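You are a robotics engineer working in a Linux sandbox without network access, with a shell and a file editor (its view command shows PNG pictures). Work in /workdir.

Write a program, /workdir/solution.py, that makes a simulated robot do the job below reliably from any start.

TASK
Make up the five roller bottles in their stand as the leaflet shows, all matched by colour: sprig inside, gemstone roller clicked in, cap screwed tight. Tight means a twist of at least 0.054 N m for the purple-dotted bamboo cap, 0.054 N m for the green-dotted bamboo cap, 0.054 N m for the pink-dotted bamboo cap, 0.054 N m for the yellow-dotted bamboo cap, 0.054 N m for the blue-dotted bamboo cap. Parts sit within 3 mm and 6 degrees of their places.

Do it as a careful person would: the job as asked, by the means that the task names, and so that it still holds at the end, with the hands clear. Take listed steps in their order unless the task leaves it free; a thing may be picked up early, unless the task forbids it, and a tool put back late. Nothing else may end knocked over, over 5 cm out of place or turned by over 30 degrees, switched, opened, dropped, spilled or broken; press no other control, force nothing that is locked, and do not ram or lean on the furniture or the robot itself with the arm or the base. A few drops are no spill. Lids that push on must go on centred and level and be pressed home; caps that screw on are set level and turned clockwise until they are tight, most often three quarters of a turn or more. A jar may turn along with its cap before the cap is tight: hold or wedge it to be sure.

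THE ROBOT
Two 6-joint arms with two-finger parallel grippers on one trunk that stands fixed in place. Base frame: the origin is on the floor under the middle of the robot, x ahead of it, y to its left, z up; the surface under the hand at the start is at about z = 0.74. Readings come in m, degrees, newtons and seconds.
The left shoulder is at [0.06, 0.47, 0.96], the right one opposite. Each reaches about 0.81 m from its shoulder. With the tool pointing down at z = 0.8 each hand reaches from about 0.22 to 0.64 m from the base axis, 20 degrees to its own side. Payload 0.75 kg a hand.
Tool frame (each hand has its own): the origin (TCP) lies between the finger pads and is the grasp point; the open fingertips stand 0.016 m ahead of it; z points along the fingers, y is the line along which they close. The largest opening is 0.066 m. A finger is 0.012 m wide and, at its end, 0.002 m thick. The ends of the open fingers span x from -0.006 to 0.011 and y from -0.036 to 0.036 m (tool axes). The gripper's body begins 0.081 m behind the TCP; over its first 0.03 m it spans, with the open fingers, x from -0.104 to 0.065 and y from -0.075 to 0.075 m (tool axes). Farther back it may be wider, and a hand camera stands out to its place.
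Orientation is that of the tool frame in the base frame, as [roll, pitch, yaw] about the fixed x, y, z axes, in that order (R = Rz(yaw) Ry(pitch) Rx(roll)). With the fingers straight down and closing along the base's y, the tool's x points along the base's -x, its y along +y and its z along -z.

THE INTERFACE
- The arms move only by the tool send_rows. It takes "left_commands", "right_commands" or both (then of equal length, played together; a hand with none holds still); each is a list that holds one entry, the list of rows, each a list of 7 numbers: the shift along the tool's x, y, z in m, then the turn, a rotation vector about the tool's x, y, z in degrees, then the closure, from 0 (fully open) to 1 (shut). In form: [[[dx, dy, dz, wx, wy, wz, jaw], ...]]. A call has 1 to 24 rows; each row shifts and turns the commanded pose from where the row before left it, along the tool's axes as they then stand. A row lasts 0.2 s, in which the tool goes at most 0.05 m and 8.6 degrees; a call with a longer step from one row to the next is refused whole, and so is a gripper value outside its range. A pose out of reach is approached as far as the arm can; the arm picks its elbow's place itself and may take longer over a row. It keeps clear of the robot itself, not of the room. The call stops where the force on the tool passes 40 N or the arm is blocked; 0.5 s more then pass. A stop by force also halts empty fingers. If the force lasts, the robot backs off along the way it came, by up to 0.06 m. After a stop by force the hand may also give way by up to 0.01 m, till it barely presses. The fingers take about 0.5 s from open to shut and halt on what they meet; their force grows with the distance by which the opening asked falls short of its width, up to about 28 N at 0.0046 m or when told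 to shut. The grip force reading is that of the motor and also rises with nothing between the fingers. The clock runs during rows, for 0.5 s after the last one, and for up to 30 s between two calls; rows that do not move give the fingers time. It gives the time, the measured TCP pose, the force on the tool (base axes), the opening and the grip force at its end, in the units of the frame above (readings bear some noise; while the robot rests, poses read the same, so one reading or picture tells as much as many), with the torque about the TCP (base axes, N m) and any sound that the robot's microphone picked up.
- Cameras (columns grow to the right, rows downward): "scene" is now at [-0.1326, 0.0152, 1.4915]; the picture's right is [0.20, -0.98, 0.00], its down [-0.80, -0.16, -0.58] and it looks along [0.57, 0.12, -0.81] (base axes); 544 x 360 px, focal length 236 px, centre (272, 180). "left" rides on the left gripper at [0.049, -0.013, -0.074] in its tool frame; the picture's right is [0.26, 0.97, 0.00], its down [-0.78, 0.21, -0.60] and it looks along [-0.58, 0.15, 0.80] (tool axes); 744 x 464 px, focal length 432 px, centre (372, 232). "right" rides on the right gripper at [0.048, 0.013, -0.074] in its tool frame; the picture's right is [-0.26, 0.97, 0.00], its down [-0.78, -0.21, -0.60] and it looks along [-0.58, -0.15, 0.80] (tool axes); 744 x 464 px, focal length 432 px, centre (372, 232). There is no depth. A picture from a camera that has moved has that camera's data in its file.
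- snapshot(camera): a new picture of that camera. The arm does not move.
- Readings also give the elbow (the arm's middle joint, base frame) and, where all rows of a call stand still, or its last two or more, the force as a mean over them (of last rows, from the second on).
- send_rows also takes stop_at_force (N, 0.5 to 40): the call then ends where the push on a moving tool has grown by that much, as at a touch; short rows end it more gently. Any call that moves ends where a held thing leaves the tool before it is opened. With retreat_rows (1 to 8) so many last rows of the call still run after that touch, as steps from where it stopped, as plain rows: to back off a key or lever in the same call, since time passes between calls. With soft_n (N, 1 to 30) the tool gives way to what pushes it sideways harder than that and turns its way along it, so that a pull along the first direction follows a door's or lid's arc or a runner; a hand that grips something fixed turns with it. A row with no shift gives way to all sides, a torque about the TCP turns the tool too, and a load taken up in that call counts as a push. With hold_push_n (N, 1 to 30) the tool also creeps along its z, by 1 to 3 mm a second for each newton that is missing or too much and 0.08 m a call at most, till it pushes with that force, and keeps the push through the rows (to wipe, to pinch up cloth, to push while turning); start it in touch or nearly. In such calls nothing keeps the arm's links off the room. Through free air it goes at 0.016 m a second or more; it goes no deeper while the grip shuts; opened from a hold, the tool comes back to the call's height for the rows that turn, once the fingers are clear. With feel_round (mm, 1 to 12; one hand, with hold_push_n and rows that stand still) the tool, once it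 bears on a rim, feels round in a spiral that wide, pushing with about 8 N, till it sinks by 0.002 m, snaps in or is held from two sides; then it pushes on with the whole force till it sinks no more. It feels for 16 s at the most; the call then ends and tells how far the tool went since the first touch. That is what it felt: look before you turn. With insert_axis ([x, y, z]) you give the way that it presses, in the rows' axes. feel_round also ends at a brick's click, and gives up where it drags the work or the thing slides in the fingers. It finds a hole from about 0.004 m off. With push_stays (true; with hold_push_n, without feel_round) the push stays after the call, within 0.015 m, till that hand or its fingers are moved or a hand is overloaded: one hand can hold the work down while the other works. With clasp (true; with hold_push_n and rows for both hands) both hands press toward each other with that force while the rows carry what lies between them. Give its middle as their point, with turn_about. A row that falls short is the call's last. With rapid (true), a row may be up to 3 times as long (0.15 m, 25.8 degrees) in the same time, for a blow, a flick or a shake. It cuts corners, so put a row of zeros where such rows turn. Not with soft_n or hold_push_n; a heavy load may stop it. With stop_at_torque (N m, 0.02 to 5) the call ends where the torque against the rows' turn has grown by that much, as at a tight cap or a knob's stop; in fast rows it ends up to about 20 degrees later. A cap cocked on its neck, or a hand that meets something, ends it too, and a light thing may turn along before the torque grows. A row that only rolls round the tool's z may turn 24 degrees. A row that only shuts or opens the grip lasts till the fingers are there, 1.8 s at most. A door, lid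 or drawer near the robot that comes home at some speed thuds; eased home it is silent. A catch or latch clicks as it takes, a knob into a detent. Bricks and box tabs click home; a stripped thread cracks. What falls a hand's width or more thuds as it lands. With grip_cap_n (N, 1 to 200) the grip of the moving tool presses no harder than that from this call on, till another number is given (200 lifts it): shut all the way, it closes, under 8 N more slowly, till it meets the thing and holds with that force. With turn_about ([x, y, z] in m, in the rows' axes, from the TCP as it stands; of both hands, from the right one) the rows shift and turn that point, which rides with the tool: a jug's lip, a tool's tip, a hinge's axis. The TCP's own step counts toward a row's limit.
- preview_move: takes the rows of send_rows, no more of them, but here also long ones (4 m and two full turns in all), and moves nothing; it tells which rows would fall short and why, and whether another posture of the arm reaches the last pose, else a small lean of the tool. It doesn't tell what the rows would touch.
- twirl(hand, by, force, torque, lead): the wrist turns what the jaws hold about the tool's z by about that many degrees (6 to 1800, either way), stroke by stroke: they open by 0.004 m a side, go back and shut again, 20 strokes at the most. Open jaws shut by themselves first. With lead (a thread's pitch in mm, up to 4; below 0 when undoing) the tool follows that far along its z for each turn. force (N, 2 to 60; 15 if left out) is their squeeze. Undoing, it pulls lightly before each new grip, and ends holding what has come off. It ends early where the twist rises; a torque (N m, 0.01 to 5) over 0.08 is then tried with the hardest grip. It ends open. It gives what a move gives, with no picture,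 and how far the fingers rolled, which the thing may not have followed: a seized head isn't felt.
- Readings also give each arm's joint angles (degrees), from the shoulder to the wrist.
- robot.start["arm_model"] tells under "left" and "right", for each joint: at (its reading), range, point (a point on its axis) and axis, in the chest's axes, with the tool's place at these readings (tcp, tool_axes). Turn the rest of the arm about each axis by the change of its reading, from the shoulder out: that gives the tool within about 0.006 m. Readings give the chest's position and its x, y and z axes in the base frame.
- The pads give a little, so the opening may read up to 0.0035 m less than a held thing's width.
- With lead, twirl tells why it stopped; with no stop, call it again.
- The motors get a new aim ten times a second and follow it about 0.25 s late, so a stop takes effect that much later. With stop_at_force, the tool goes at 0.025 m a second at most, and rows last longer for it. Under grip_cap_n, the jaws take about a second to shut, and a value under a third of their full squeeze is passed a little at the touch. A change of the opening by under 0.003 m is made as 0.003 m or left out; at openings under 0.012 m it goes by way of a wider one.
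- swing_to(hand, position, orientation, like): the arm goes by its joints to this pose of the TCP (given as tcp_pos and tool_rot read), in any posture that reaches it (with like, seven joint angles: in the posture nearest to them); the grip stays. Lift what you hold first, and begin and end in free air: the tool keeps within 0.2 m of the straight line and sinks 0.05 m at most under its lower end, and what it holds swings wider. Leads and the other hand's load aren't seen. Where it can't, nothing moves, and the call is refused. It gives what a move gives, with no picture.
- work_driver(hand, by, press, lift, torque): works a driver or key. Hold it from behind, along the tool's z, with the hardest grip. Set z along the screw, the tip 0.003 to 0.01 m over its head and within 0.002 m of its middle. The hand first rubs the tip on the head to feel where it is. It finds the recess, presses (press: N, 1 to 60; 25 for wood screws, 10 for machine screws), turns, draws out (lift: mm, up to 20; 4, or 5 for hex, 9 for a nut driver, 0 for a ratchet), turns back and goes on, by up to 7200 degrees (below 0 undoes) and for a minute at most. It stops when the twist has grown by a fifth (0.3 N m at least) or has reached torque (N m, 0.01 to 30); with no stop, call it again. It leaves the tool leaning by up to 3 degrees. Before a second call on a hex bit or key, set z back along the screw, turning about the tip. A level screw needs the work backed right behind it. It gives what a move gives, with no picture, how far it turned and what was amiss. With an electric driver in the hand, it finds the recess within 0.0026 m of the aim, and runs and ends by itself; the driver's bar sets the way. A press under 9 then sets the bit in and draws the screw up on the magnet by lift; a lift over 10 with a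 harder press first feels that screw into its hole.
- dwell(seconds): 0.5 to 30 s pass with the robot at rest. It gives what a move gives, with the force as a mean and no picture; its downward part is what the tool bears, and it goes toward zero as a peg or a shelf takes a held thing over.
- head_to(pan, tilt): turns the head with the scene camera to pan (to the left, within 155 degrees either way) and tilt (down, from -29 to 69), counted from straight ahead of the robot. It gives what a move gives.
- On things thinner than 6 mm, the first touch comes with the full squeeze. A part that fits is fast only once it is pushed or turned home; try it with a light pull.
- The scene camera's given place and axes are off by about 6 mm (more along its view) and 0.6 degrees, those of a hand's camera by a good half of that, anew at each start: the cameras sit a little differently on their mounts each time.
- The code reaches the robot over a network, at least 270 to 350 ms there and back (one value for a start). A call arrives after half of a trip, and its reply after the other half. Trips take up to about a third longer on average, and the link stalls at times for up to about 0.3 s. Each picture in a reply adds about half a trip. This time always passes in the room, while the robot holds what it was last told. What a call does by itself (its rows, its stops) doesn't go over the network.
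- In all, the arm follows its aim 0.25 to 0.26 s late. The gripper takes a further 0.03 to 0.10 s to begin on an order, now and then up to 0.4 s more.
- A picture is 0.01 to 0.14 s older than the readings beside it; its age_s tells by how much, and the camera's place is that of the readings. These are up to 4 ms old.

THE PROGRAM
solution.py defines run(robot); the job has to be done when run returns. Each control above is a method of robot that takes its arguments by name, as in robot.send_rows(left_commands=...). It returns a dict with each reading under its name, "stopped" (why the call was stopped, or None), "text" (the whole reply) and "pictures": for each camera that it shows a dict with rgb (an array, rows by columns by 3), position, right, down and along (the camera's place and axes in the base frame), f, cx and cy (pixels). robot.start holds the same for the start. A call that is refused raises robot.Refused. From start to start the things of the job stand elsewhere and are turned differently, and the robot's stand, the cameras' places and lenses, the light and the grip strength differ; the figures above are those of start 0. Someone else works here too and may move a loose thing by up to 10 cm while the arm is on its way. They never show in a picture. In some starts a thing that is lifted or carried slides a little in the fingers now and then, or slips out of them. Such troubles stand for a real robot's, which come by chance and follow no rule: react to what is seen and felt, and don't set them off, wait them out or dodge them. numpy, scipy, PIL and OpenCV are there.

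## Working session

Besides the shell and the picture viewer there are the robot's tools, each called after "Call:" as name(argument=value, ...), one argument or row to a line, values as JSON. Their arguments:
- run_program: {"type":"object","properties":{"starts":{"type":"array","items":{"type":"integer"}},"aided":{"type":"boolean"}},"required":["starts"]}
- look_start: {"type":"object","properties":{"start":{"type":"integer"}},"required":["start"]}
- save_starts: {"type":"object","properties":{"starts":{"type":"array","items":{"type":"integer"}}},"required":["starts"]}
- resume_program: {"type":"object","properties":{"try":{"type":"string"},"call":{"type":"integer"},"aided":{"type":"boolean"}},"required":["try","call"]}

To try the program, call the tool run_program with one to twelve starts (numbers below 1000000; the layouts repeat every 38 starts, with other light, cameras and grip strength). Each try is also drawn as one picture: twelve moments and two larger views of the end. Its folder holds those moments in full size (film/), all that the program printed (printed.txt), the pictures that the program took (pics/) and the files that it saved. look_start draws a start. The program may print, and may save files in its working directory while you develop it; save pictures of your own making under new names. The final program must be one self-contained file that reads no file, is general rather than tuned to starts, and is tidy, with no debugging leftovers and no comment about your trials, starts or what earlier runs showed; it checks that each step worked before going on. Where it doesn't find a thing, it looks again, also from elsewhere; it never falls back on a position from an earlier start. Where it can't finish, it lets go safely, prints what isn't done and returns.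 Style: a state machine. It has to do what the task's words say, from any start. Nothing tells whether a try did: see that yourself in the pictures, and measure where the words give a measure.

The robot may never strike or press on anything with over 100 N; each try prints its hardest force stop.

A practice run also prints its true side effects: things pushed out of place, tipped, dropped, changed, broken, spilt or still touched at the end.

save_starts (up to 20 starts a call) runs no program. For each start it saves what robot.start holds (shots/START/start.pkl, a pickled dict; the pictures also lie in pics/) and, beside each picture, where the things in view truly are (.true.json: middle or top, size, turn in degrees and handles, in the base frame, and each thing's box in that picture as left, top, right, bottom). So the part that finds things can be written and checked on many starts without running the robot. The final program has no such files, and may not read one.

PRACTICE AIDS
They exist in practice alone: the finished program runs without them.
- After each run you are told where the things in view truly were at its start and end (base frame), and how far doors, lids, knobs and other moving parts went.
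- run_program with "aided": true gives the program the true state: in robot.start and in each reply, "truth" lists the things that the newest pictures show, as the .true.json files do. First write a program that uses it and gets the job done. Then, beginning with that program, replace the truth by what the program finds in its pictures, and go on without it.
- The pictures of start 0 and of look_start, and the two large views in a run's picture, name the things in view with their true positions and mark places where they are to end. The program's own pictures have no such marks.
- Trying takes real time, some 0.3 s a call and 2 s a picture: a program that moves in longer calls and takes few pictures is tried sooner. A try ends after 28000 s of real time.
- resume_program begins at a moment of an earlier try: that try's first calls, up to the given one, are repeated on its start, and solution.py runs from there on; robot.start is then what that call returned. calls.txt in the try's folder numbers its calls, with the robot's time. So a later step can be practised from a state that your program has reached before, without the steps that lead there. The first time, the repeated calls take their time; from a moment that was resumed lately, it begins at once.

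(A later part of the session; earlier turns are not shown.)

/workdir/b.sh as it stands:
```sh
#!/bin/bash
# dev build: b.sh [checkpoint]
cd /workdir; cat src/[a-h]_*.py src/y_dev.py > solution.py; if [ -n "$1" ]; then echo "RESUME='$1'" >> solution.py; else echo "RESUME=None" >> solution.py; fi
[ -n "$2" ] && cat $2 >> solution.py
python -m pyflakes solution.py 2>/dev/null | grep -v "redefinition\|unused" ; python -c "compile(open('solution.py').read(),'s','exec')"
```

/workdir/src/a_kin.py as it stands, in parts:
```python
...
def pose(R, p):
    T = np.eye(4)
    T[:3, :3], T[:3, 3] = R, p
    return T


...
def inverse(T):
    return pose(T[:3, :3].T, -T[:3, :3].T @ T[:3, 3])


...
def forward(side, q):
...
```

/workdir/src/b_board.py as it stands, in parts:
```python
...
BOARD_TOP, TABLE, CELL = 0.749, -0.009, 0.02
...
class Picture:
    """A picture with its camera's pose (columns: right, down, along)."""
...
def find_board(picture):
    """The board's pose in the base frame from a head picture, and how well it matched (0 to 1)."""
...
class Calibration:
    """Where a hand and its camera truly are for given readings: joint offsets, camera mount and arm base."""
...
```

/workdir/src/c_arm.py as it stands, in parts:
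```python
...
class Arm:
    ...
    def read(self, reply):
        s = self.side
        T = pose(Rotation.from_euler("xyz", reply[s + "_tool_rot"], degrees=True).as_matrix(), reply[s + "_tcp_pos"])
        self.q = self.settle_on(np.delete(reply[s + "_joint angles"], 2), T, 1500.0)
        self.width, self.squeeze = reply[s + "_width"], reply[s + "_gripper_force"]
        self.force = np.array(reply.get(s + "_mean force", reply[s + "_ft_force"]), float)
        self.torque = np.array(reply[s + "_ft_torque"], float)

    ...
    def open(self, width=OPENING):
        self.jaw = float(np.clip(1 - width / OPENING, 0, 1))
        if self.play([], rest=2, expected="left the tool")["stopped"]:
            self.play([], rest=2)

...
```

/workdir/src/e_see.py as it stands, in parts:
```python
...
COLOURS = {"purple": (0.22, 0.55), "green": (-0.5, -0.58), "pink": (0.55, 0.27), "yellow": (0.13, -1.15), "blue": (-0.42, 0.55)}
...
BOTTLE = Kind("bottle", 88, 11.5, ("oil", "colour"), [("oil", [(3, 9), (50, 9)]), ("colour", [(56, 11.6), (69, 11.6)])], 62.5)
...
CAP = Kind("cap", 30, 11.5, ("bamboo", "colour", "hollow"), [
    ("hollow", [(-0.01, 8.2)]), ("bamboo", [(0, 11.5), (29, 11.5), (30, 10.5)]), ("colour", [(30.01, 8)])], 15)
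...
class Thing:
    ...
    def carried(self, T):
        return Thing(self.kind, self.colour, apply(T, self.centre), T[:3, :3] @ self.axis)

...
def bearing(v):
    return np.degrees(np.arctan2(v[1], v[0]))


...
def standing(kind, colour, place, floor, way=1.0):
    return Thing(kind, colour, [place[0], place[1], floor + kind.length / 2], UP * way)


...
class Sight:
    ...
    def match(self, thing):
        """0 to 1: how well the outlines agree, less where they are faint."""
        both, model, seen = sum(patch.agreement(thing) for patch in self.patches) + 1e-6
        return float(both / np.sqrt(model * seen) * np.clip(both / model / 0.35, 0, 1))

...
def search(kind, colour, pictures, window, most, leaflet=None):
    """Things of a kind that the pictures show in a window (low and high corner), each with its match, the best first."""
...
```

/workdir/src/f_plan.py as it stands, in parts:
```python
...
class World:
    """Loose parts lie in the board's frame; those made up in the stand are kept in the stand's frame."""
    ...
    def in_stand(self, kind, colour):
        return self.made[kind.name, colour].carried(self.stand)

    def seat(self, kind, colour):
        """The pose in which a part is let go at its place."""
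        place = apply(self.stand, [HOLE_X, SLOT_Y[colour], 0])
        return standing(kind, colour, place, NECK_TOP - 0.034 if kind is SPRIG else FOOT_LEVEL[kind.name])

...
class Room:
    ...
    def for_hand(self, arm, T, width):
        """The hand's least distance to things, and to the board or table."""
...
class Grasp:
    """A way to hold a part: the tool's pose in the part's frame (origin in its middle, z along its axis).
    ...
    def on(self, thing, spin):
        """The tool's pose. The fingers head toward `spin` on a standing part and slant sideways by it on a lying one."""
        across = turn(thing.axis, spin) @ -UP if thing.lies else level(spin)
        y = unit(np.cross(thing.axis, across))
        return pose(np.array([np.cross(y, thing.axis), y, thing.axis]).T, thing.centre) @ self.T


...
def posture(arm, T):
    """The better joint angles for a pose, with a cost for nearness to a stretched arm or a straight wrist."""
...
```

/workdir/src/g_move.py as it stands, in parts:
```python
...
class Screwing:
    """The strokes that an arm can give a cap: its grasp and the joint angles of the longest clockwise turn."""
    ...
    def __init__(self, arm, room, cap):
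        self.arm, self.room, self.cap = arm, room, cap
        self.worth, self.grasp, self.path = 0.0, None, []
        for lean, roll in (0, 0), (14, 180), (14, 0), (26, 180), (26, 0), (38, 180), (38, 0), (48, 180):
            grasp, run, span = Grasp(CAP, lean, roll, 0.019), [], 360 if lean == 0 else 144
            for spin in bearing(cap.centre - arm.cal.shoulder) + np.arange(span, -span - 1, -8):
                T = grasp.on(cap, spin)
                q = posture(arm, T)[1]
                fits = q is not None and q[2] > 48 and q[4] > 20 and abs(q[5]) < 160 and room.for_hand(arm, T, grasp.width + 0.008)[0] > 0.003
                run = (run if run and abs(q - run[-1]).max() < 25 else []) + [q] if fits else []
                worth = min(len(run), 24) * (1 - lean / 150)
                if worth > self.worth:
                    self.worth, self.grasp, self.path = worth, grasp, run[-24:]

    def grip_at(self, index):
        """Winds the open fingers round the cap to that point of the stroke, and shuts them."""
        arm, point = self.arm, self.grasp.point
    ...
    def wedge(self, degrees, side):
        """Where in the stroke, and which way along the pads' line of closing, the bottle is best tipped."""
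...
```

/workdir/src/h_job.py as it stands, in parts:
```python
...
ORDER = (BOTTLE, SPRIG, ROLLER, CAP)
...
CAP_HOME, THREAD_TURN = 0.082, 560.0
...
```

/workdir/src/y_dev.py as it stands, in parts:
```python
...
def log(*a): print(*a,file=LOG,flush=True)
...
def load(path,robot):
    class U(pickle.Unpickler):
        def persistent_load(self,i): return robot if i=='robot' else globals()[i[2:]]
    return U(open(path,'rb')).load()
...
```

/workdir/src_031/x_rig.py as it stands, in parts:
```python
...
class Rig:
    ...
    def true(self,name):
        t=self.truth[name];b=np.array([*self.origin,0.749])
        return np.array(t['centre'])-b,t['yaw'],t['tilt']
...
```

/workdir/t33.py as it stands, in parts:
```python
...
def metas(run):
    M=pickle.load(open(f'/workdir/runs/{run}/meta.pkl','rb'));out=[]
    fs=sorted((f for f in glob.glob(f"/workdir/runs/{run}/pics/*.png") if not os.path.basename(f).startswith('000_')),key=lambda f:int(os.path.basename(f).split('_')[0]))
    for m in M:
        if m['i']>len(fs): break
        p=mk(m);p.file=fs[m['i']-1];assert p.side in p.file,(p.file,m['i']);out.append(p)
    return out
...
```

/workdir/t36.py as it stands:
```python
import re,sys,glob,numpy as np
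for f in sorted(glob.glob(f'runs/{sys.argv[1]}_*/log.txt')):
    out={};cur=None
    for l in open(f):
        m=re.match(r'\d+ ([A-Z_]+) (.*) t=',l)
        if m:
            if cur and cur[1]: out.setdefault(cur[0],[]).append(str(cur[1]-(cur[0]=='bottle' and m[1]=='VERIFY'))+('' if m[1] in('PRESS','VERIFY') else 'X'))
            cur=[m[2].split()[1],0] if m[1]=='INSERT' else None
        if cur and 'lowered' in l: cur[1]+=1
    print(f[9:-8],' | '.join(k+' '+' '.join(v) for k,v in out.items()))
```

```bash
cd /workdir && cat > t54.py <<'E'
from dev import *
exec(open('src/h_job.py').read().split('State =')[0])
class A: pass
s=pickle.load(open('shots/0/start.pkl','rb'))
from t33 import metas
ps=metas('031_start0')
mount={p.side:inverse(forward(p.side,p.q))@p.given for p in ps[:24]}
def one(xy):
    arms=[]
    for side in('left','right'):
        a=A();a.side=side;a.cal=Calibration(side,pose(np.eye(3),[*xy,0.749]),mount[side]);arms.append(a)
    w=World();w.stand=pose(np.eye(3),[0.04,0,0]);w.leaflet=(pose(np.eye(3),[0.19,0,TABLE]),0.21)
    for c in COLOURS:
        for k in ORDER: w.made[k.name,c]=w.seat(k,c).carried(inverse(w.stand))
    out=[]
    for c in COLOURS:
        room=w.room(without=[(k.name,c) for k in ORDER]);cap=standing(CAP,c,w.in_stand(BOTTLE,c).centre,CAP_HOME+0.002)
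        S=max((Screwing(a,room,cap) for a in arms),key=lambda o:o.worth);r=''
        for d,side in((11,1),(11,-1),(13,1)):
            try: r+=' %d'%bearing(S.wedge(d,side)[1])
            except Trouble: r+=' NONE'
        out.append('%s%d/%d n%d%s'%(S.arm.side[0],S.grasp.lean,S.grasp.roll//180,len(S.path),r) if S.grasp else 'NOSTROKE')
    return xy,out
if __name__=='__main__':
    import multiprocessing as mp
    for xy,o in mp.Pool(2).map(one,[(x,y) for x in(0.375,0.425,0.475) for y in(-0.215,-0.115,-0.065,-0.015,0.035,0.085,0.135)]): print(xy,' | '.join(o))
E
time python t54.py
```

```text
(0.375, -0.215) r0/0 n24 -178 -6 -178 | r0/0 n14 177 -2 177 | r0/0 n14 -178 1 -178 | r0/0 n20 -171 0 -171 | r0/0 n21 -177 2 -177
(0.375, -0.115) l38/0 n17 -151 20 -151 | r0/0 n14 178 -25 178 | r0/0 n14 -177 -5 -177 | r0/0 n14 178 -1 178 | r14/0 n24 -177 2 -177
(0.375, -0.065) l14/0 n19 179 31 179 | r14/0 n12 -178 -30 -178 | r0/0 n14 178 -25 178 | r0/0 n14 -177 -13 -177 | r14/0 n24 179 0 179
(0.375, -0.015) l14/0 n24 -177 10 174 | l14/0 n13 179 31 179 | r14/0 n11 -178 -30 -178 | r0/0 n14 178 -25 178 | r14/0 n24 -176 3 -176
(0.375, 0.035) l14/0 n24 178 -1 178 | l0/0 n14 -177 26 -177 | l14/0 n14 179 23 179 | r14/0 n11 -178 -30 -178 | r14/0 n22 178 -17 178
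(0.375, 0.085) l14/0 n24 -177 -5 -177 | l0/0 n14 178 -1 178 | l0/0 n14 -176 27 -176 | l0/0 n22 179 31 179 | r26/0 n18 174 -21 -177
(0.375, 0.135) l0/0 n24 167 -4 167 | l0/0 n14 -176 3 175 | l0/0 n14 179 0 179 | l0/0 n14 -176 27 175 | l0/0 n24 -179 40 -179
(0.425, -0.215) r0/0 n24 178 -33 178 | r0/0 n14 -177 -13 -177 | r0/0 n14 177 -2 177 | r0/0 n14 -178 1 -178 | r0/0 n21 179 0 179
(0.425, -0.115) l38/0 n13 -164 31 -156 | r14/0 n11 -177 -29 -177 | r0/0 n14 178 -25 178 | r0/0 n14 -176 -20 -176 | r14/0 n24 178 -1 178
(0.425, -0.065) l38/0 n17 -145 18 -145 | r26/0 n8 161 -18 169 | r14/0 n11 -177 -29 -177 | r0/0 n14 179 -24 179 | r14/0 n24 175 -4 175
(0.425, -0.015) l14/0 n18 178 30 178 | l26/0 n9 -160 19 -168 | r26/0 n8 161 161 169 | r14/0 n11 -177 -29 -177 | r14/0 n22 179 -24 179
(0.425, 0.035) l14/0 n23 -177 18 -177 | l14/0 n13 178 30 178 | l26/0 n9 -160 19 -168 | r26/0 n7 162 162 162 | r14/0 n16 175 -44 175
(0.425, 0.085) l14/0 n24 178 -1 178 | l0/0 n14 -177 26 -177 | l14/0 n13 178 30 178 | l26/0 n9 -168 19 -168 | r38/0 n15 154 -25 154
(0.425, 0.135) l14/0 n24 -176 -4 -176 | l0/0 n14 178 6 178 | l0/0 n14 -177 26 -177 | l0/0 n14 179 155 179 | r38/0 n11 157 -38 157
(0.475, -0.215) r14/0 n10 175 -28 175 | r0/0 n14 179 -148 179 | r0/0 n14 -176 -28 -176 | r0/0 n14 178 -25 178 | r0/0 n21 177 -2 177
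(0.475, -0.115) l38/0 n9 -144 51 -144 | r26/0 n7 163 163 163 | r14/0 n9 167 -28 167 | r0/0 n22 179 -40 179 | r14/0 n23 175 -20 175
(0.475, -0.065) l38/0 n13 -149 38 -149 | r38/0 n4 166 166 166 | r26/0 n7 163 163 163 | r14/0 n9 167 151 167 | r0/0 n19 -175 -95 -175
(0.475, -0.015) l38/0 n16 -138 25 -138 | l26/0 n4 -157 -157 -157 | r38/0 n4 166 166 166 | r26/0 n6 155 155 155 | r26/0 n16 176 -35 176
(0.475, 0.035) l14/0 n16 -174 45 -174 | l26/0 n7 -162 -162 -162 | l26/0 n5 -157 -157 -157 | r38/1 n3 NONE NONE NONE | r38/0 n15 147 -32 147
(0.475, 0.085) l0/0 n20 177 89 177 | l14/0 n11 177 29 177 | l26/0 n8 -161 -161 -169 | l26/0 n5 -157 -157 -157 | r38/0 n11 151 -44 151
(0.475, 0.135) l14/0 n24 178 22 178 | l0/0 n14 -178 25 -178 | l14/0 n11 177 29 177 | l26/0 n8 -161 -161 -169 | l26/0 n5 -156 -156 -156
real	0m29.796s
user	0m52.506s
sys	0m2.234s
```

```bash
cd /workdir && python - <<'E'
import glob,json,collections,re
P={}
for n in range(38):
    for f in glob.glob(f'/workdir/shots/{n}/pics/*.true.json'):
        d=json.load(open(f))
        for t in d if isinstance(d,list) else d['things']:
            if 'stand' in t['name']: P[n]=tuple(round(x-y,3) for x,y in zip(t.get('centre',t.get('middle'))[:2],(0.04,0)))
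print(len(P))
from dev import *
for n in range(38):
    if n not in P:
        s=pickle.load(open(f'shots/{n}/start.pkl','rb'));b,m=find_board(Picture(s['pictures']['scene']));P[n]=tuple(np.round(np.round((b[:2,3]-[0.425,-0.015])/0.05)*0.05+[0.425,-0.015],3).tolist())
C=collections.defaultdict(list)
for n,p in sorted(P.items()): C[p].append(n)
for k in sorted(C): print(k,C[k])
E
```

```text
10
(0.375, -0.015) [1]
(0.375, 0.035) [2]
(0.375, 0.135) [9]
(0.425, -0.215) [33]
(0.425, -0.115) [15]
(0.425, -0.015) [0, 6]
(0.425, 0.035) [22]
(0.425, 0.085) [4, 12, 30, 37]
(0.425, 0.135) [17]
(0.475, -0.065) [3, 18]
(0.475, -0.015) [25]
(0.475, 0.035) [5, 8, 10, 14, 16, 20, 21, 23, 24, 26, 28, 29, 31, 32, 34, 35]
(0.475, 0.085) [19, 27, 36]
(0.475, 0.135) [7, 11, 13]
```

```bash
cd /workdir && for d in runs/031_start* runs/044_start*; do echo -n "${d#runs/} $(grep -m1 board $d/log.txt | cut -c8-30); "; done; echo; grep -h "stroke" runs/031_start10/log.txt runs/031_start5/log.txt | cut -c1-200
```

```text
031_start0 [422.0 -6.0 749.0] 0.76; 031_start10 [470.0 38.0 749.0] 0.76; 031_start2 [366.0 30.0 749.0] 0.73; 031_start3 [478.0 -66.0 749.0] 0.7; 031_start4 [434.0 78.0 749.0] 0.48; 031_start5 [462.0 34.0 749.0] 0.76; 031_start6 [414.0 -22.0 749.0] 0.7; 031_start7 [486.0 142.0 749.0] 0.7; 031_start8 [478.0 30.0 749.0] 0.73; 031_start9 [394.0 126.0 749.0] 0.6; 044_start1004 [486.0 22.0 749.0] 0.79; 044_start1007 [462.0 90.0 749.0] 0.77; 044_start1013 [478.0 -22.0 749.0] 0.8; 044_start1019 [470.0 30.0 749.0] 0.69; 044_start1021 [426.0 -222.0 749.0] 0.; 044_start1035 [390.0 126.0 749.0] 0.7; 044_start1037 [466.0 126.0 749.0] 0.6; 044_start15 [430.0 -122.0 749.0] 0.; 044_start22 [442.0 34.0 749.0] 0.75; 044_start30 [430.0 82.0 749.0] 0.74; 044_start36 [486.0 78.0 749.0] 0.80; 044_start8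 [474.0 30.0 749.0] 0.78; 
  stroke right (38, 0, 13, array([ 35.8,  54.2,  49. ,  37.2,  58.8, -74.7]), array([ 54.7,  54.2,  49. , -36.6,  58.9,  68.8]))
  stroke left (38, 0, 13, array([ 51.6,  50.4,  56.1, -34.9,  58.7,  72.3]), array([ 32.3,  50.3,  56.1,  41.2,  58.7, -75.4]))
  stroke left (38, 0, 13, array([ 51.6,  50.3,  56.2, -34.9,  58.6,  72.4]), array([ 32.3,  50.3,  56.2,  41.2,  58.6, -75.4]))
  stroke right (26, 0, 15, array([ 35. ,  52.4,  48.4,  25.2,  67.8, -73.3]), array([ 49.7,  52.4,  48.4, -24.6,  67.8,  67.4]))
  stroke left (26, 0, 21, array([ 43.8,  52.1,  48.6, -23.3,  81.2,  91.8]), array([ 26.3,  52.1,  48.6,  29.7,  81.2, -94.9]))
  stroke left (26, 0, 21, array([ 43.7,  52. ,  48.6, -23.3,  81.2,  91.9]), array([ 26.2,  52. ,  48.6,  29.7,  81.2, -95. ]))
  stroke left (26, 0, 7, array([ 36. ,  39.7,  71.9,  14.7,  45.5, -26.7]), array([ 30.7,  52. ,  48.7,  29.1,  73.8, -79.7]))
  stroke left (38, 0, 15, array([ 53.4,  51.9,  53.1, -36. ,  61.7,  83.7]), array([ 32. ,  51.9,  53.1,  42.1,  61.8, -78.3]))
  stroke right (26, 0, 15, array([ 34.2,  51.8,  48.9,  28.1,  66.1, -72.9]), array([ 48.9,  51.7,  48.9, -21.5,  66. ,  67.7]))
  stroke left (26, 0, 15, array([ 46.4,  44.2,  63.5, -21.7,  56.9,  68.1]), array([ 31.3,  49.7,  53.2,  29.4,  68.4, -76.9]))
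  stroke left (14, 0, 18, array([39.5, 42.3, 64.3, -9. , 62.9, 58.7]), array([ 31. ,  50. ,  49.7,  17.3,  79. , -92.4]))
  stroke left (14, 0, 18, array([39.3, 42. , 64.8, -9. , 62.7, 58.8]), array([ 30.9,  49.7,  50.4,  17.3,  78.7, -92.5]))
```

```bash
cd /workdir && python - <<'E'
s=open('src/g_move.py').read()
s=s.replace("""        for lean, roll in (0, 0), (14, 180), (14, 0), (26, 180), (26, 0), (38, 180), (38, 0), (48, 180):
            grasp, run, span = Grasp(CAP, lean, roll, 0.019), [], 360 if lean == 0 else 144
            for spin in bearing(cap.centre - arm.cal.shoulder) + np.arange(span, -span - 1, -8):
                T = grasp.on(cap, spin)
                q = posture(arm, T)[1]
                fits = q is not None and q[2] > 48 and q[4] > 20 and abs(q[5]) < 160 and room.for_hand(arm, T, grasp.width + 0.008)[0] > 0.003
                run = (run if run and abs(q - run[-1]).max() < 25 else []) + [q] if fits else []
                worth = min(len(run), 24) * (1 - lean / 150)
                if worth > self.worth:
                    self.worth, self.grasp, self.path = worth, grasp, run[-24:]
""","""        for lean, roll in (0, 0), (14, 180), (14, 0), (26, 180), (26, 0), (38, 180), (38, 0), (48, 180):
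            grasp, run, span = Grasp(CAP, lean, roll, 0.019), [], 360 if lean == 0 else 144
            for spin in bearing(cap.centre - arm.cal.shoulder) + np.arange(span, -span - 1, -8):
                T = grasp.on(cap, spin)
                q = posture(arm, T)[1]
                fits = q is not None and q[2] > 36 and q[4] > 20 and abs(q[5]) < 160 and room.for_hand(arm, T, grasp.width + 0.008)[0] > 0.003
                run = (run if run and abs(q - run[-1]).max() < 25 else []) + [q] if fits else []
                for n in range(1, min(len(run), 24) + 1):
                    stretch = max(0, 48 - min(q[2] for q in run[-n:]))
                    worth = n * (1 - lean / 150) * (1 - stretch / 18)
                    if worth > self.worth:
                        self.worth, self.grasp, self.path = worth, grasp, run[-n:]
""")
open('src/g_move.py','w').write(s)
s=open('t54.py').read()
s=s.replace("for k in ORDER: w.made","for k in ORDER[:3]: w.made").replace("    for c in COLOURS:\n        room=","    for c in sorted(COLOURS,key=lambda c:-min(np.linalg.norm(w.seat(CAP,c).centre-a.cal.shoulder) for a in arms)):\n        w.made['cap',c]=w.seat(CAP,c).carried(inverse(w.stand))\n        room=")
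s=s.replace("out.append('%s%d/%d n%d%s'%(S.arm","out.append(c[:2]+' %s%d/%d n%d q%d%s'%(S.arm").replace("len(S.path),r)","len(S.path),min(q[2] for q in S.path),r)").replace("for x in(0.375,0.425,0.475)","for x in(0.425,0.475)").replace("((11,1),(11,-1),(13,1))","((11,1),(13,-1))")
open('t54.py','w').write(s)
E
python t54.py
```

```text
(0.425, -0.215) pu r0/0 n24 q60 178 -41 | gr r14/0 n24 q58 -177 -5 | pi r14/0 n24 q69 177 -2 | ye r14/0 n24 q77 -178 1 | bl r0/0 n21 q93 179 0
(0.425, -0.115) pu r38/0 n17 q53 145 -26 | gr r14/0 n18 q47 -177 -37 | pi r14/0 n22 q47 178 -25 | ye r14/0 n24 q56 -176 -12 | bl r14/0 n24 q67 178 -1
(0.425, -0.065) gr r38/0 n17 q51 145 -26 | pu l38/0 n17 q54 -145 26 | pi r14/0 n17 q49 -177 -37 | ye r14/0 n22 q49 179 -24 | bl r14/0 n24 q54 175 -12
(0.425, -0.015) pi r38/0 n17 q49 153 -26 | gr l26/0 n16 q48 -176 35 | ye r14/0 n17 q48 -177 -37 | pu l14/0 n19 q47 178 38 | bl r14/0 n22 q48 179 -24
(0.425, 0.035) ye r38/0 n17 q48 154 -25 | pi l26/0 n16 q50 -176 35 | bl r14/0 n16 q50 175 -44 | gr l14/0 n19 q48 178 38 | pu l14/0 n23 q49 -177 18
(0.425, 0.085) bl r38/0 n17 q46 154 -25 | ye l26/0 n16 q52 -176 35 | pi l0/0 n18 q47 166 142 | gr l14/0 n24 q48 -177 18 | pu l14/0 n24 q62 178 6
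(0.425, 0.135) bl l26/0 n19 q46 -176 27 | ye l14/0 n20 q48 179 31 | pi l14/0 n24 q49 -177 18 | gr l14/0 n24 q63 178 6 | pu l14/0 n24 q71 -176 -4
(0.475, -0.215) pu r26/0 n21 q48 175 -28 | gr r0/0 n20 q54 -176 -144 | pi r14/0 n24 q49 -176 -28 | ye r0/0 n21 q73 -177 -21 | bl r0/0 n21 q79 177 -10
(0.475, -0.115) pu r38/0 n13 q51 158 -37 | gr r38/0 n16 q51 139 -32 | pi r14/0 n16 q47 175 -44 | ye r0/0 n24 q52 179 -48 | bl r14/0 n24 q47 175 -28
(0.475, -0.065) gr r38/0 n13 q50 158 -37 | pu l38/0 n13 q53 -149 38 | pi r38/0 n16 q49 147 -32 | ye r14/0 n15 q49 167 -44 | bl r0/0 n19 q51 -175 -95
(0.475, -0.015) pi r38/0 n13 q48 158 -37 | gr l38/0 n15 q46 -149 30 | ye r38/0 n16 q48 147 -32 | pu l38/0 n16 q53 -138 33 | bl r14/0 n15 q47 168 -51
(0.475, 0.035) ye r38/0 n13 q47 158 -37 | pi l38/0 n15 q47 -149 30 | bl r38/0 n15 q55 147 -32 | gr l26/0 n15 q47 -170 33 | pu l14/0 n17 q47 177 45
(0.475, 0.085) bl r38/0 n13 q45 159 -44 | ye l38/0 n15 q49 -149 30 | pi l26/0 n15 q49 -169 34 | gr l14/0 n17 q49 177 37 | pu l0/0 n20 q56 177 89
(0.475, 0.135) bl l38/0 n15 q50 -148 31 | ye l38/0 n17 q48 -137 26 | pi l14/0 n17 q50 177 37 | gr l0/0 n20 q57 177 145 | pu l14/0 n24 q52 178 22
```

```bash
cd /workdir && ./b.sh
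```

```text
(no output)
```

Call:
run_program(
  starts=[5,2,22],
  aided=true,
)

```text
start 5: the program ran to its end; ended at 4337 s after 2482 calls; force stops 0; side effects: none; picture: runs/045_start5/film.png
truly, at the start (base frame, m): lavender roller bottle middle [0.528, 0.321, 0.793], turned -93.0 degrees; lavender sprig middle [0.4, 0.279, 0.78], turned -90.0 degrees; rosemary roller bottle middle [0.611, 0.305, 0.793], turned -12.0 degrees; rosemary sprig middle [0.4, 0.171, 0.78], turned -90.0 degrees; heather roller bottle middle [0.608, 0.176, 0.793], turned 22.0 degrees; heather sprig middle [0.4, 0.243, 0.78], turned -90.0 degrees; goldenrod roller bottle middle [0.465, 0.199, 0.793], turned -110.0 degrees; goldenrod sprig middle [0.4, 0.315, 0.78], turned -90.0 degrees; cornflower roller bottle middle [0.611, 0.228, 0.793], turned -162.0 degrees; cornflower sprig middle [0.4, 0.207, 0.78], turned -90.0 degrees; amethyst roller ball middle [0.447, -0.184, 0.756], turned 169.0 degrees; purple-dotted bamboo cap middle [0.612, -0.123, 0.76], turned -113.0 degrees; jade roller ball middle [0.405, -0.325, 0.747], turned -70.0 degrees; green-dotted bamboo cap middle [0.585, -0.231, 0.761], turned -56.0 degrees; rose quartz roller ball middle [0.529, 0.188, 0.756], turned 77.0 degrees; pink-dotted bamboo cap middle [0.455, -0.232, 0.761], turned 95.0 degrees
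truly, at the end (base frame, m): rosemary roller bottle middle [0.515, 0.086, 0.799], turned -84.0 degrees; heather roller bottle middle [0.515, 0.04, 0.799], turned -51.0 degrees; heather sprig middle [0.515, 0.04, 0.789], turned -115.0 degrees; goldenrod roller bottle middle [0.515, -0.005, 0.799], turned 102.0 degrees; goldenrod sprig middle [0.516, -0.005, 0.79], turned 6.0 degrees; cornflower roller bottle middle [0.514, -0.051, 0.799], turned 154.0 degrees; cornflower sprig middle [0.514, -0.051, 0.789], turned 163.0 degrees; purple-dotted bamboo cap middle [0.517, 0.132, 0.846], turned -79.0 degrees; green-dotted bamboo cap middle [0.515, 0.086, 0.846], turned -77.0 degrees; pink-dotted bamboo cap middle [0.515, 0.04, 0.846], turned -74.0 degrees; yellow-dotted bamboo cap middle [0.515, -0.005, 0.846], turned -4.0 degrees; blue-dotted bamboo cap middle [0.514, -0.051, 0.846], turned -59.0 degrees; candle cup middle [0.58, 0.495, 0.766], turned -90.0 degrees; cream candle middle [0.57, 0.648, 0.799], turned -90.0 degrees; drip dish middle [0.58, 0.57, 0.756], turned -90.0 degrees
insert (blue bottle): the stand isn't where it was
insert (yellow bottle): the stand isn't where it was
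insert (yellow sprig): the stand isn't where it was
insert (blue sprig): the stand isn't where it was
pick (green sprig): the fingers didn't get hold of it
All five bottles are made up.

start 2: the program ran to its end; ended at 4775 s after 2745 calls; force stops 0; side effects: none; picture: runs/045_start2/film.png
truly, at the start (base frame, m): lavender roller bottle middle [0.344, 0.287, 0.793], turned 69.0 degrees; lavender sprig middle [0.3, 0.279, 0.78], turned -90.0 degrees; rosemary roller bottle middle [0.475, 0.414, 0.752], turned -180.0 degrees; rosemary sprig middle [0.3, 0.171, 0.78], turned -90.0 degrees; heather roller bottle middle [0.475, 0.137, 0.793], turned 163.0 degrees; heather sprig middle [0.3, 0.243, 0.78], turned -90.0 degrees; goldenrod roller bottle middle [0.412, 0.244, 0.793], turned -1.0 degrees; goldenrod sprig middle [0.3, 0.315, 0.78], turned -90.0 degrees; cornflower roller bottle middle [0.485, 0.297, 0.793], turned -61.0 degrees; cornflower sprig middle [0.3, 0.207, 0.78], turned -90.0 degrees; amethyst roller ball middle [0.291, 0.134, 0.756], turned -152.0 degrees; purple-dotted bamboo cap middle [0.436, -0.143, 0.76], turned 73.0 degrees; jade roller ball middle [0.499, -0.214, 0.756], turned 13.0 degrees; green-dotted bamboo cap middle [0.501, -0.282, 0.76], turned -34.0 degrees; rose quartz roller ball middle [0.531, -0.106, 0.747], turned 107.0 degrees; pink-dotted bamboo cap middle [0.395, -0.215, 0.764], turned -90.0 degrees
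truly, at the end (base frame, m): lavender roller bottle middle [0.414, 0.132, 0.799], turned 107.0 degrees; lavender sprig middle [0.414, 0.132, 0.79], turned 112.0 degrees; rosemary roller bottle middle [0.414, 0.086, 0.799], turned -18.0 degrees; rosemary sprig middle [0.414, 0.087, 0.789], turned -145.0 degrees; heather roller bottle middle [0.415, 0.04, 0.799], turned 175.0 degrees; heather sprig middle [0.414, 0.04, 0.789], turned -77.0 degrees; goldenrod roller bottle middle [0.415, -0.005, 0.799], turned 12.0 degrees; goldenrod sprig middle [0.415, -0.005, 0.789], turned -74.0 degrees; cornflower roller bottle middle [0.416, -0.052, 0.799], turned -58.0 degrees; cornflower sprig middle [0.417, -0.052, 0.79], turned 145.0 degrees; purple-dotted bamboo cap middle [0.414, 0.132, 0.846], turned -14.0 degrees; green-dotted bamboo cap middle [0.414, 0.086, 0.846], turned -78.0 degrees; pink-dotted bamboo cap middle [0.415, 0.04, 0.846], turned 155.0 degrees; yellow-dotted bamboo cap middle [0.415, -0.005, 0.846], turned 125.0 degrees; blue-dotted bamboo cap middle [0.416, -0.052, 0.846], turned 48.0 degrees; candle cup middle [0.48, 0.495, 0.766], turned -90.0 degrees
insert (blue bottle): the stand isn't where it was
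insert (pink bottle): it doesn't go in
insert (blue sprig): the stand isn't where it was
pick (green sprig): the fingers didn't get hold of it
insert (blue roller): the stand isn't where it was
insert (green roller): the stand isn't where it was
tighten (green cap): the cap doesn't get tight
pick (yellow cap): it isn't where it was
All five bottles are made up.

start 22: the program ran to its end; ended at 4858 s after 2609 calls; force stops 0; side effects: none; picture: runs/045_start22/film.png
truly, at the start (base frame, m): lavender roller bottle middle [0.453, 0.351, 0.793], turned 41.0 degrees; rosemary roller bottle middle [0.522, 0.409, 0.784], turned -152.0 degrees; heather roller bottle middle [0.616, 0.198, 0.751], turned -90.0 degrees; goldenrod roller bottle middle [0.384, 0.263, 0.793], turned -23.0 degrees; cornflower roller bottle middle [0.546, 0.276, 0.793], turned 140.0 degrees; purple-dotted bamboo cap middle [0.502, -0.117, 0.76], turned 23.0 degrees; green-dotted bamboo cap middle [0.515, -0.24, 0.764], turned -90.0 degrees; pink-dotted bamboo cap middle [0.466, -0.227, 0.761], turned -103.0 degrees; yellow-dotted bamboo cap middle [0.55, -0.198, 0.761], turned -20.0 degrees; blue-dotted bamboo cap middle [0.44, -0.155, 0.764], turned -90.0 degrees; roller bottle stand middle [0.465, 0.035, 0.763], turned -90.0 degrees; blue work board middle [0.425, 0.035, 0.753], turned -90.0 degrees; candle cup middle [0.53, 0.495, 0.766], turned -90.0 degrees; candle cup middle [0.61, 0.495, 0.766], turned -90.0 degrees; drip dish middle [0.53, 0.57, 0.756], turned -90.0 degrees; cream candle middle [0.52, 0.648, 0.799], turned -90.0 degrees
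truly, at the end (base frame, m): rosemary roller bottle middle [0.463, 0.083, 0.799], turned 6.0 degrees; heather roller bottle middle [0.463, 0.037, 0.799], turned -46.0 degrees; heather sprig middle [0.464, 0.038, 0.789], turned -123.0 degrees; goldenrod roller bottle middle [0.463, -0.008, 0.799], turned 130.0 degrees; cornflower roller bottle middle [0.463, -0.054, 0.799], turned -46.0 degrees; cornflower sprig middle [0.465, -0.054, 0.79], turned 154.0 degrees; purple-dotted bamboo cap middle [0.462, 0.13, 0.846], turned -166.0 degrees; green-dotted bamboo cap middle [0.463, 0.083, 0.846], turned -47.0 degrees; pink-dotted bamboo cap middle [0.463, 0.037, 0.846], turned -41.0 degrees; yellow-dotted bamboo cap middle [0.463, -0.008, 0.846], turned -14.0 degrees; blue-dotted bamboo cap middle [0.463, -0.054, 0.846], turned -97.0 degrees; candle cup middle [0.53, 0.495, 0.766], turned -90.0 degrees; cream candle middle [0.52, 0.648, 0.799], turned -90.0 degrees; drip dish middle [0.53, 0.57, 0.756], turned -90.0 degrees; candle cup middle [0.61, 0.495, 0.766], turned -90.0 degrees; green candle middle [0.52, 0.693, 0.799], turned -90.0 degrees
insert (blue bottle): the stand isn't where it was
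insert (yellow bottle): the stand isn't where it was
plan (pink bottle): there is no way to take it
insert (yellow sprig): the stand isn't where it was
insert (blue sprig): the stand isn't where it was
insert (green roller): the stand isn't where it was
insert (purple cap): the arm didn't get where it was sent
insert (purple cap): the arm didn't get where it was sent
insert (purple cap): the arm didn't get where it was sent
All five bottles are made up.
```

```bash
cd /workdir; cat > tg.py <<'E'
import re,sys,glob
for f in sorted(glob.glob(f'runs/{sys.argv[1]}_*/log.txt')):
    print(f[5:-8]);o=None
    for l in open(f):
        if re.match(r'\d+ SCREW',l):
            if o: print(o)
            o='  '+l.split()[0]+' '+l.split()[2][:2]
        elif o is None: continue
        elif 'stroke' in l and 'stroke' in l.split()[0]: o+=' '+l.split()[1][0]+''.join(l.split()[2:])
        elif 'tipped' in l: o+=' |T%s/%s'%tuple(l.split()[2:4])
        elif 'turned' in l:
            w=l.split();m=re.search(r'capz (\d+) bottle (-?\d+) tilt (\d+) rel (\d+) stand \[.*\] (\d+)( \(old)?',l)
            o+=' %s%s'%(w[2],'!' if w[3]=='True' else '')+('(r%s b%s%s%s)'%(m[4],m[2],' st'+m[5] if int(m[5])>2 else '','?' if m[6] else '') if m else '')
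        elif 'TEXT' in l or 'TROUBLE' in l: o+=' <'+l.strip()[5:40]+'>'
        elif re.match(r'\d+ (LOCATE|INSPECT)',l): print(o);o=None
E
python tg.py 045; python t36.py 045; grep -h "grip w" runs/045_*/log.txt | grep "/" | sed 's/.*\] //' | awk '{printf "%d:%s ", NF, $NF}'; echo; grep -h "ASTRAY" runs/045_*/log.txt | cut -c1-200
```

```text
045_start2
  1784 pi l(14,0,23) 176(r12 b-129) 175(r182 b-134) 176(r348 b-141) 48(r357 b-179) |T11/179 32!(r20 b178) |T11/23 3!(r20 b172)
  1947 pu l(0,0,24) 184(r115 b169) 184(r289 b162) 184(r95 b146) 23(r101 b129) |T11/166 19!(r120 b130) |T11/-5 46(r121 b107 st4) |T12/158 3!(r120 b106)
  2121 gr l(0,0,14) 104(r321 b73) 104(r37 b45) 104(r72 b-24) 104(r117 b-83) 104(r196 b-109) 48(r197 b-156) |T11/-177 47(r239 b-161) |T11/26 46(r281 b-164) |T12/-177 47(r325 b-164) |T12/26 47(r12 b-164 st3) |T13/-177 46(r53 b-165 st3) |T13/26 11!(r55 b-164) < TROUBLE the cap doesn't get tight >
  2257 gr l(0,0,14) 104(r54 b94) 104(r55 b-10) 104(r55 b-114) 104(r55 b142) 104(r54 b40) 48(r55 b-7) |T11/-177 28!(r61 b-16) |T11/26 25!(r59 b-18)
  2500 ye r(26,0,18) 136(r184 b68) 136(r314 b62) 136(r81 b53) 136(r212 b48) 24(r224 b36) |T11/174 42!(r246 b28) |T11/-21 15!(r247 b13)
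  2653 bl r(14,0,21) 160(r230 b-3) 160(r13 b-19) 161(r169 b-24) 88(r228 b-54) |T11/179 33!(r254 b-60) |T11/-16 3!(r254 b-57)
045_start22
  1812 ye r(38,0,17) 128(r315 b-170?) 129(r308 b-177?) 128(r302 b177?) 129(r297 b172?) 56(r122 b147) |T11/154 34!(r144 b134) |T11/-25 2!(r145 b132?)
  1935 pi l(26,0,17) 128(r298 b-9) 128(r62 b-13) 128(r184 b-17) 129(r306 b-23) 56(r333 b-53) |T11/-177 22!(r355 b-47) |T11/26 20!(r355 b-47)
  2074 bl r(14,0,17) 128(r352 b9) 128(r116 b4) 128(r238 b-1) 128(r0 b-7) 56(r26 b-36) |T11/-176 30!(r45 b-45) |T11/-36 10!(r51 b-46)
  2209 gr l(14,0,20) 151(r16 b42) 153(r165 b39) 152(r309 b32) 112(r34 b6) |T11/178 21!(r53 b9) |T11/30 2!(r52 b5)
  2508 pu l(14,0,24) 184(r2 b-109) 185(r178 b-117) 183(r344 b-135) 24(r344 b-160) |T11/-178 30!(r5 b-165) |T11/9 6!(r4 b-163)
045_start5
  1714 ye r(38,0,13) 96(r281 b146?) 96(r279 b144?) 96(r269 b134?) 96(r267 b132?) 97(r260 b125?) 88(r238 b103?) |T11/151 21!(r106 b104) |T11/-36 7!(r105 b101)
  1895 pi l(38,0,15) 113(r314 b4) 112(r61 b1) 112(r170 b-3) 113(r279 b-6) 112(r7 b-31) |T11/-141 32!(r22 b-47) |T11/30 25!(r23 b-52)
  2032 bl r(26,0,15) 112(r235 b-168?) 113(r233 b-170?) 112(r231 b-172?) 113(r229 b-174?) 112(r198 b155?) |T11/164 23!(r197 b154?) |T11/-39 1!(r198 b155?)
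  2195 gr l(26,0,16) 120(r292 b-41) 120(r45 b-49) 120(r163 b-51) 121(r279 b-56) 88(r340 b-84) |T11/-178 26!(r352 b-83) |T11/33 4!(r353 b-86)
  2366 pu l(0,0,18) 136(r107 b123) 136(r234 b112) 136(r2 b105) 136(r129 b95) 32(r137 b71) |T11/173 24!(r154 b72) |T11/93 2!(r153 b73)
start2 bottle 1 5X 1 1 3 1 | sprig 1 1 1 1 1 | roller 1 1 1 1 1 | cap 1 1 1 1 1
start22 bottle 1 1 1 1 1 | sprig 1 1 1 1 | roller 1 1 1 1 1 | cap 1 1 1 1 1
start5 bottle 1 1 1 3 1 | sprig 1 1 1 1 1 | roller 1 1 1 1 1 | cap 1 1 1 1 1
9:6.1/1.8 2:6.3/1.2 2:4.7/15.0 14:7.0/0.0 12:4.9/17.1 5:6.3/1.7 9:6.3/2.1 7:6.0/2.0 5:6.3/2.1 1:6.3/1.5 7:6.3/2.6 5:4.7/22.1 3:6.0/1.6 2:6.2/2.4 1:6.2/1.8 7:6.2/1.1 14:6.8/0.0 7:5.0/23.7 1:6.2/1.5 14:6.2/1.2 5:6.0/1.4 
1218  ASTRAY [ 56.7  12.9 117.9  30.2  -1.6 -27.5] leg [ 56.9  34.3 118.7   4.7 -23.5  -0.9] [ 56.9  13.1 117.2  68.2  -1.8 -64.7] [-86.6 -78.4 169.1]
1686  ASTRAY [ 56.6  12.4 117.9  11.1  -0.5  -8.4] leg [ 56.5  34.2 119.    2.9 -23.    0.5] [ 56.5  12.7 117.3 102.2  -0.9 -99. ] [-88.1 -79.3 170.4]
2324  ASTRAY [ 58.9  17.3 112.7  42.1  -2.9 -36.4] leg [ 58.9  36.9 113.    6.3 -22.    0.2] [ 58.9  16.8 111.8  90.8  -2.2 -84.5] [-87.7 -23.3 163.0]
2325  ASTRAY [ 58.7  15.9 112.5  56.7  -1.5 -51. ] leg [ 58.9  17.3 112.7  42.1  -2.9 -36.4] [ 58.9   9.3 107.2  -5.2  11.3  10.8] [-88.5 -23.6 174.5]
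2327  ASTRAY [ 58.7  15.3 112.3  69.2  -1.2 -63.2] leg [ 58.7  15.7 112.4  62.1  -1.4 -56.2] [ 58.7   9.3 107.6  -1.7  10.2   7.6] [-88.5 -24.2 180.0]
2376  ASTRAY [ 58.6  23.8 110.2  26.7  -1.5 -20.7] leg [ 58.9  36.1 110.    7.6 -13.1  -1.5] [ 58.9  14.3 105.5  -3.1  13.2   9. ] [-86.5 -27.7 116.6]
2377  ASTRAY [ 58.6  23.4 110.1  31.7  -0.8 -25.5] leg [ 58.6  23.8 110.2  26.7  -1.5 -20.7] [ 58.6  14.3 105.8   0.3  12.4   5.7] [-87.4 -28.2 119.7]
2379  ASTRAY [ 58.6  21.8 110.   33.9  -0.3 -27.8] leg [ 58.6  23.  110.1  32.8  -0.5 -26.9] [ 58.6  14.3 105.8   2.2  12.4   3.8] [-86.7 -30.0 134.3]
2397  ASTRAY [ 58.8  20.5 112.3  25.9  -1.  -20.7] leg [ 58.9  30.9 113.1   8.2 -12.3  -2.3] [ 58.9  19.7 111.9 -55.3   0.9  61.1] [-92.9 -21.4 132.4]
2398  ASTRAY [ 58.7  20.  112.2  29.2  -0.5 -23.7] leg [ 58.8  20.5 112.3  25.9  -1.  -20.7] [ 58.8  19.5 112.  -10.    0.3  15.3] [-93.1 -21.9 136.4]
2426  ASTRAY [ 58.5  24.6 110.1  28.7  -1.6 -22.9] leg [ 59.1  35.8 109.6   9.3 -12.   -3.1] [ 59.1  14.6 104.9  -3.8  14.    9.7] [-85.2 -26.7 110.2]
2427  ASTRAY [ 58.5  24.  110.1  34.4  -1.4 -28.7] leg [ 58.5  24.6 110.1  28.7  -1.6 -22.9] [ 58.5  14.4 105.4   0.1  13.4   5.7] [-85.1 -27.2 115.3]
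2429  ASTRAY [ 58.5  23.2 110.   42.8  -0.6 -37. ] leg [ 58.5  23.5 110.   39.   -1.2 -33.2] [ 58.5  14.4 105.7   0.3  12.3   5.5] [-86.4 -27.8 121.2]
2447  ASTRAY [ 58.9  24.4 111.   27.1  -1.2 -21.2] leg [ 58.9  30.7 111.4  10.8  -7.8  -4.4] [ 58.9  19.9 109.9 -10.    4.7  16.3] [-92.5 -24.0 105.4]
2448  ASTRAY [ 58.9  24.  110.9  29.4  -0.8 -23.4] leg [ 58.9  24.4 111.   27.1  -1.2 -21.2] [ 58.9  20.  109.8  -1.2   4.4   7.1] [-92.8 -24.4 108.4]
2472  ASTRAY [ 59.4  23.6 110.2  77.5  -3.2 -71.1] leg [ 59.2  36.  110.   14.  -13.   -6.7] [  59.2   17.4  107.5  166.    -9.9 -159.1] [-86.8 -27.6 117.7]
1860  ASTRAY [ 55.9  18.5 109.1  -5.   -1.3   9.8] leg [ 56.3  37.5 110.4   1.2 -21.7   3.2] [ 56.3  18.3 109.1  36.1  -1.1 -31.6] [-109.1 -24.6 168.1]
2333  ASTRAY [ 56.9  17.9 108.7  38.5  -0.2 -32.2] leg [ 57.3  37.7 110.1   8.3 -21.7  -1.5] [ 57.3  15.3 107.  -13.6   4.1  20.1] [-120.4 -33.6 175.2]
```

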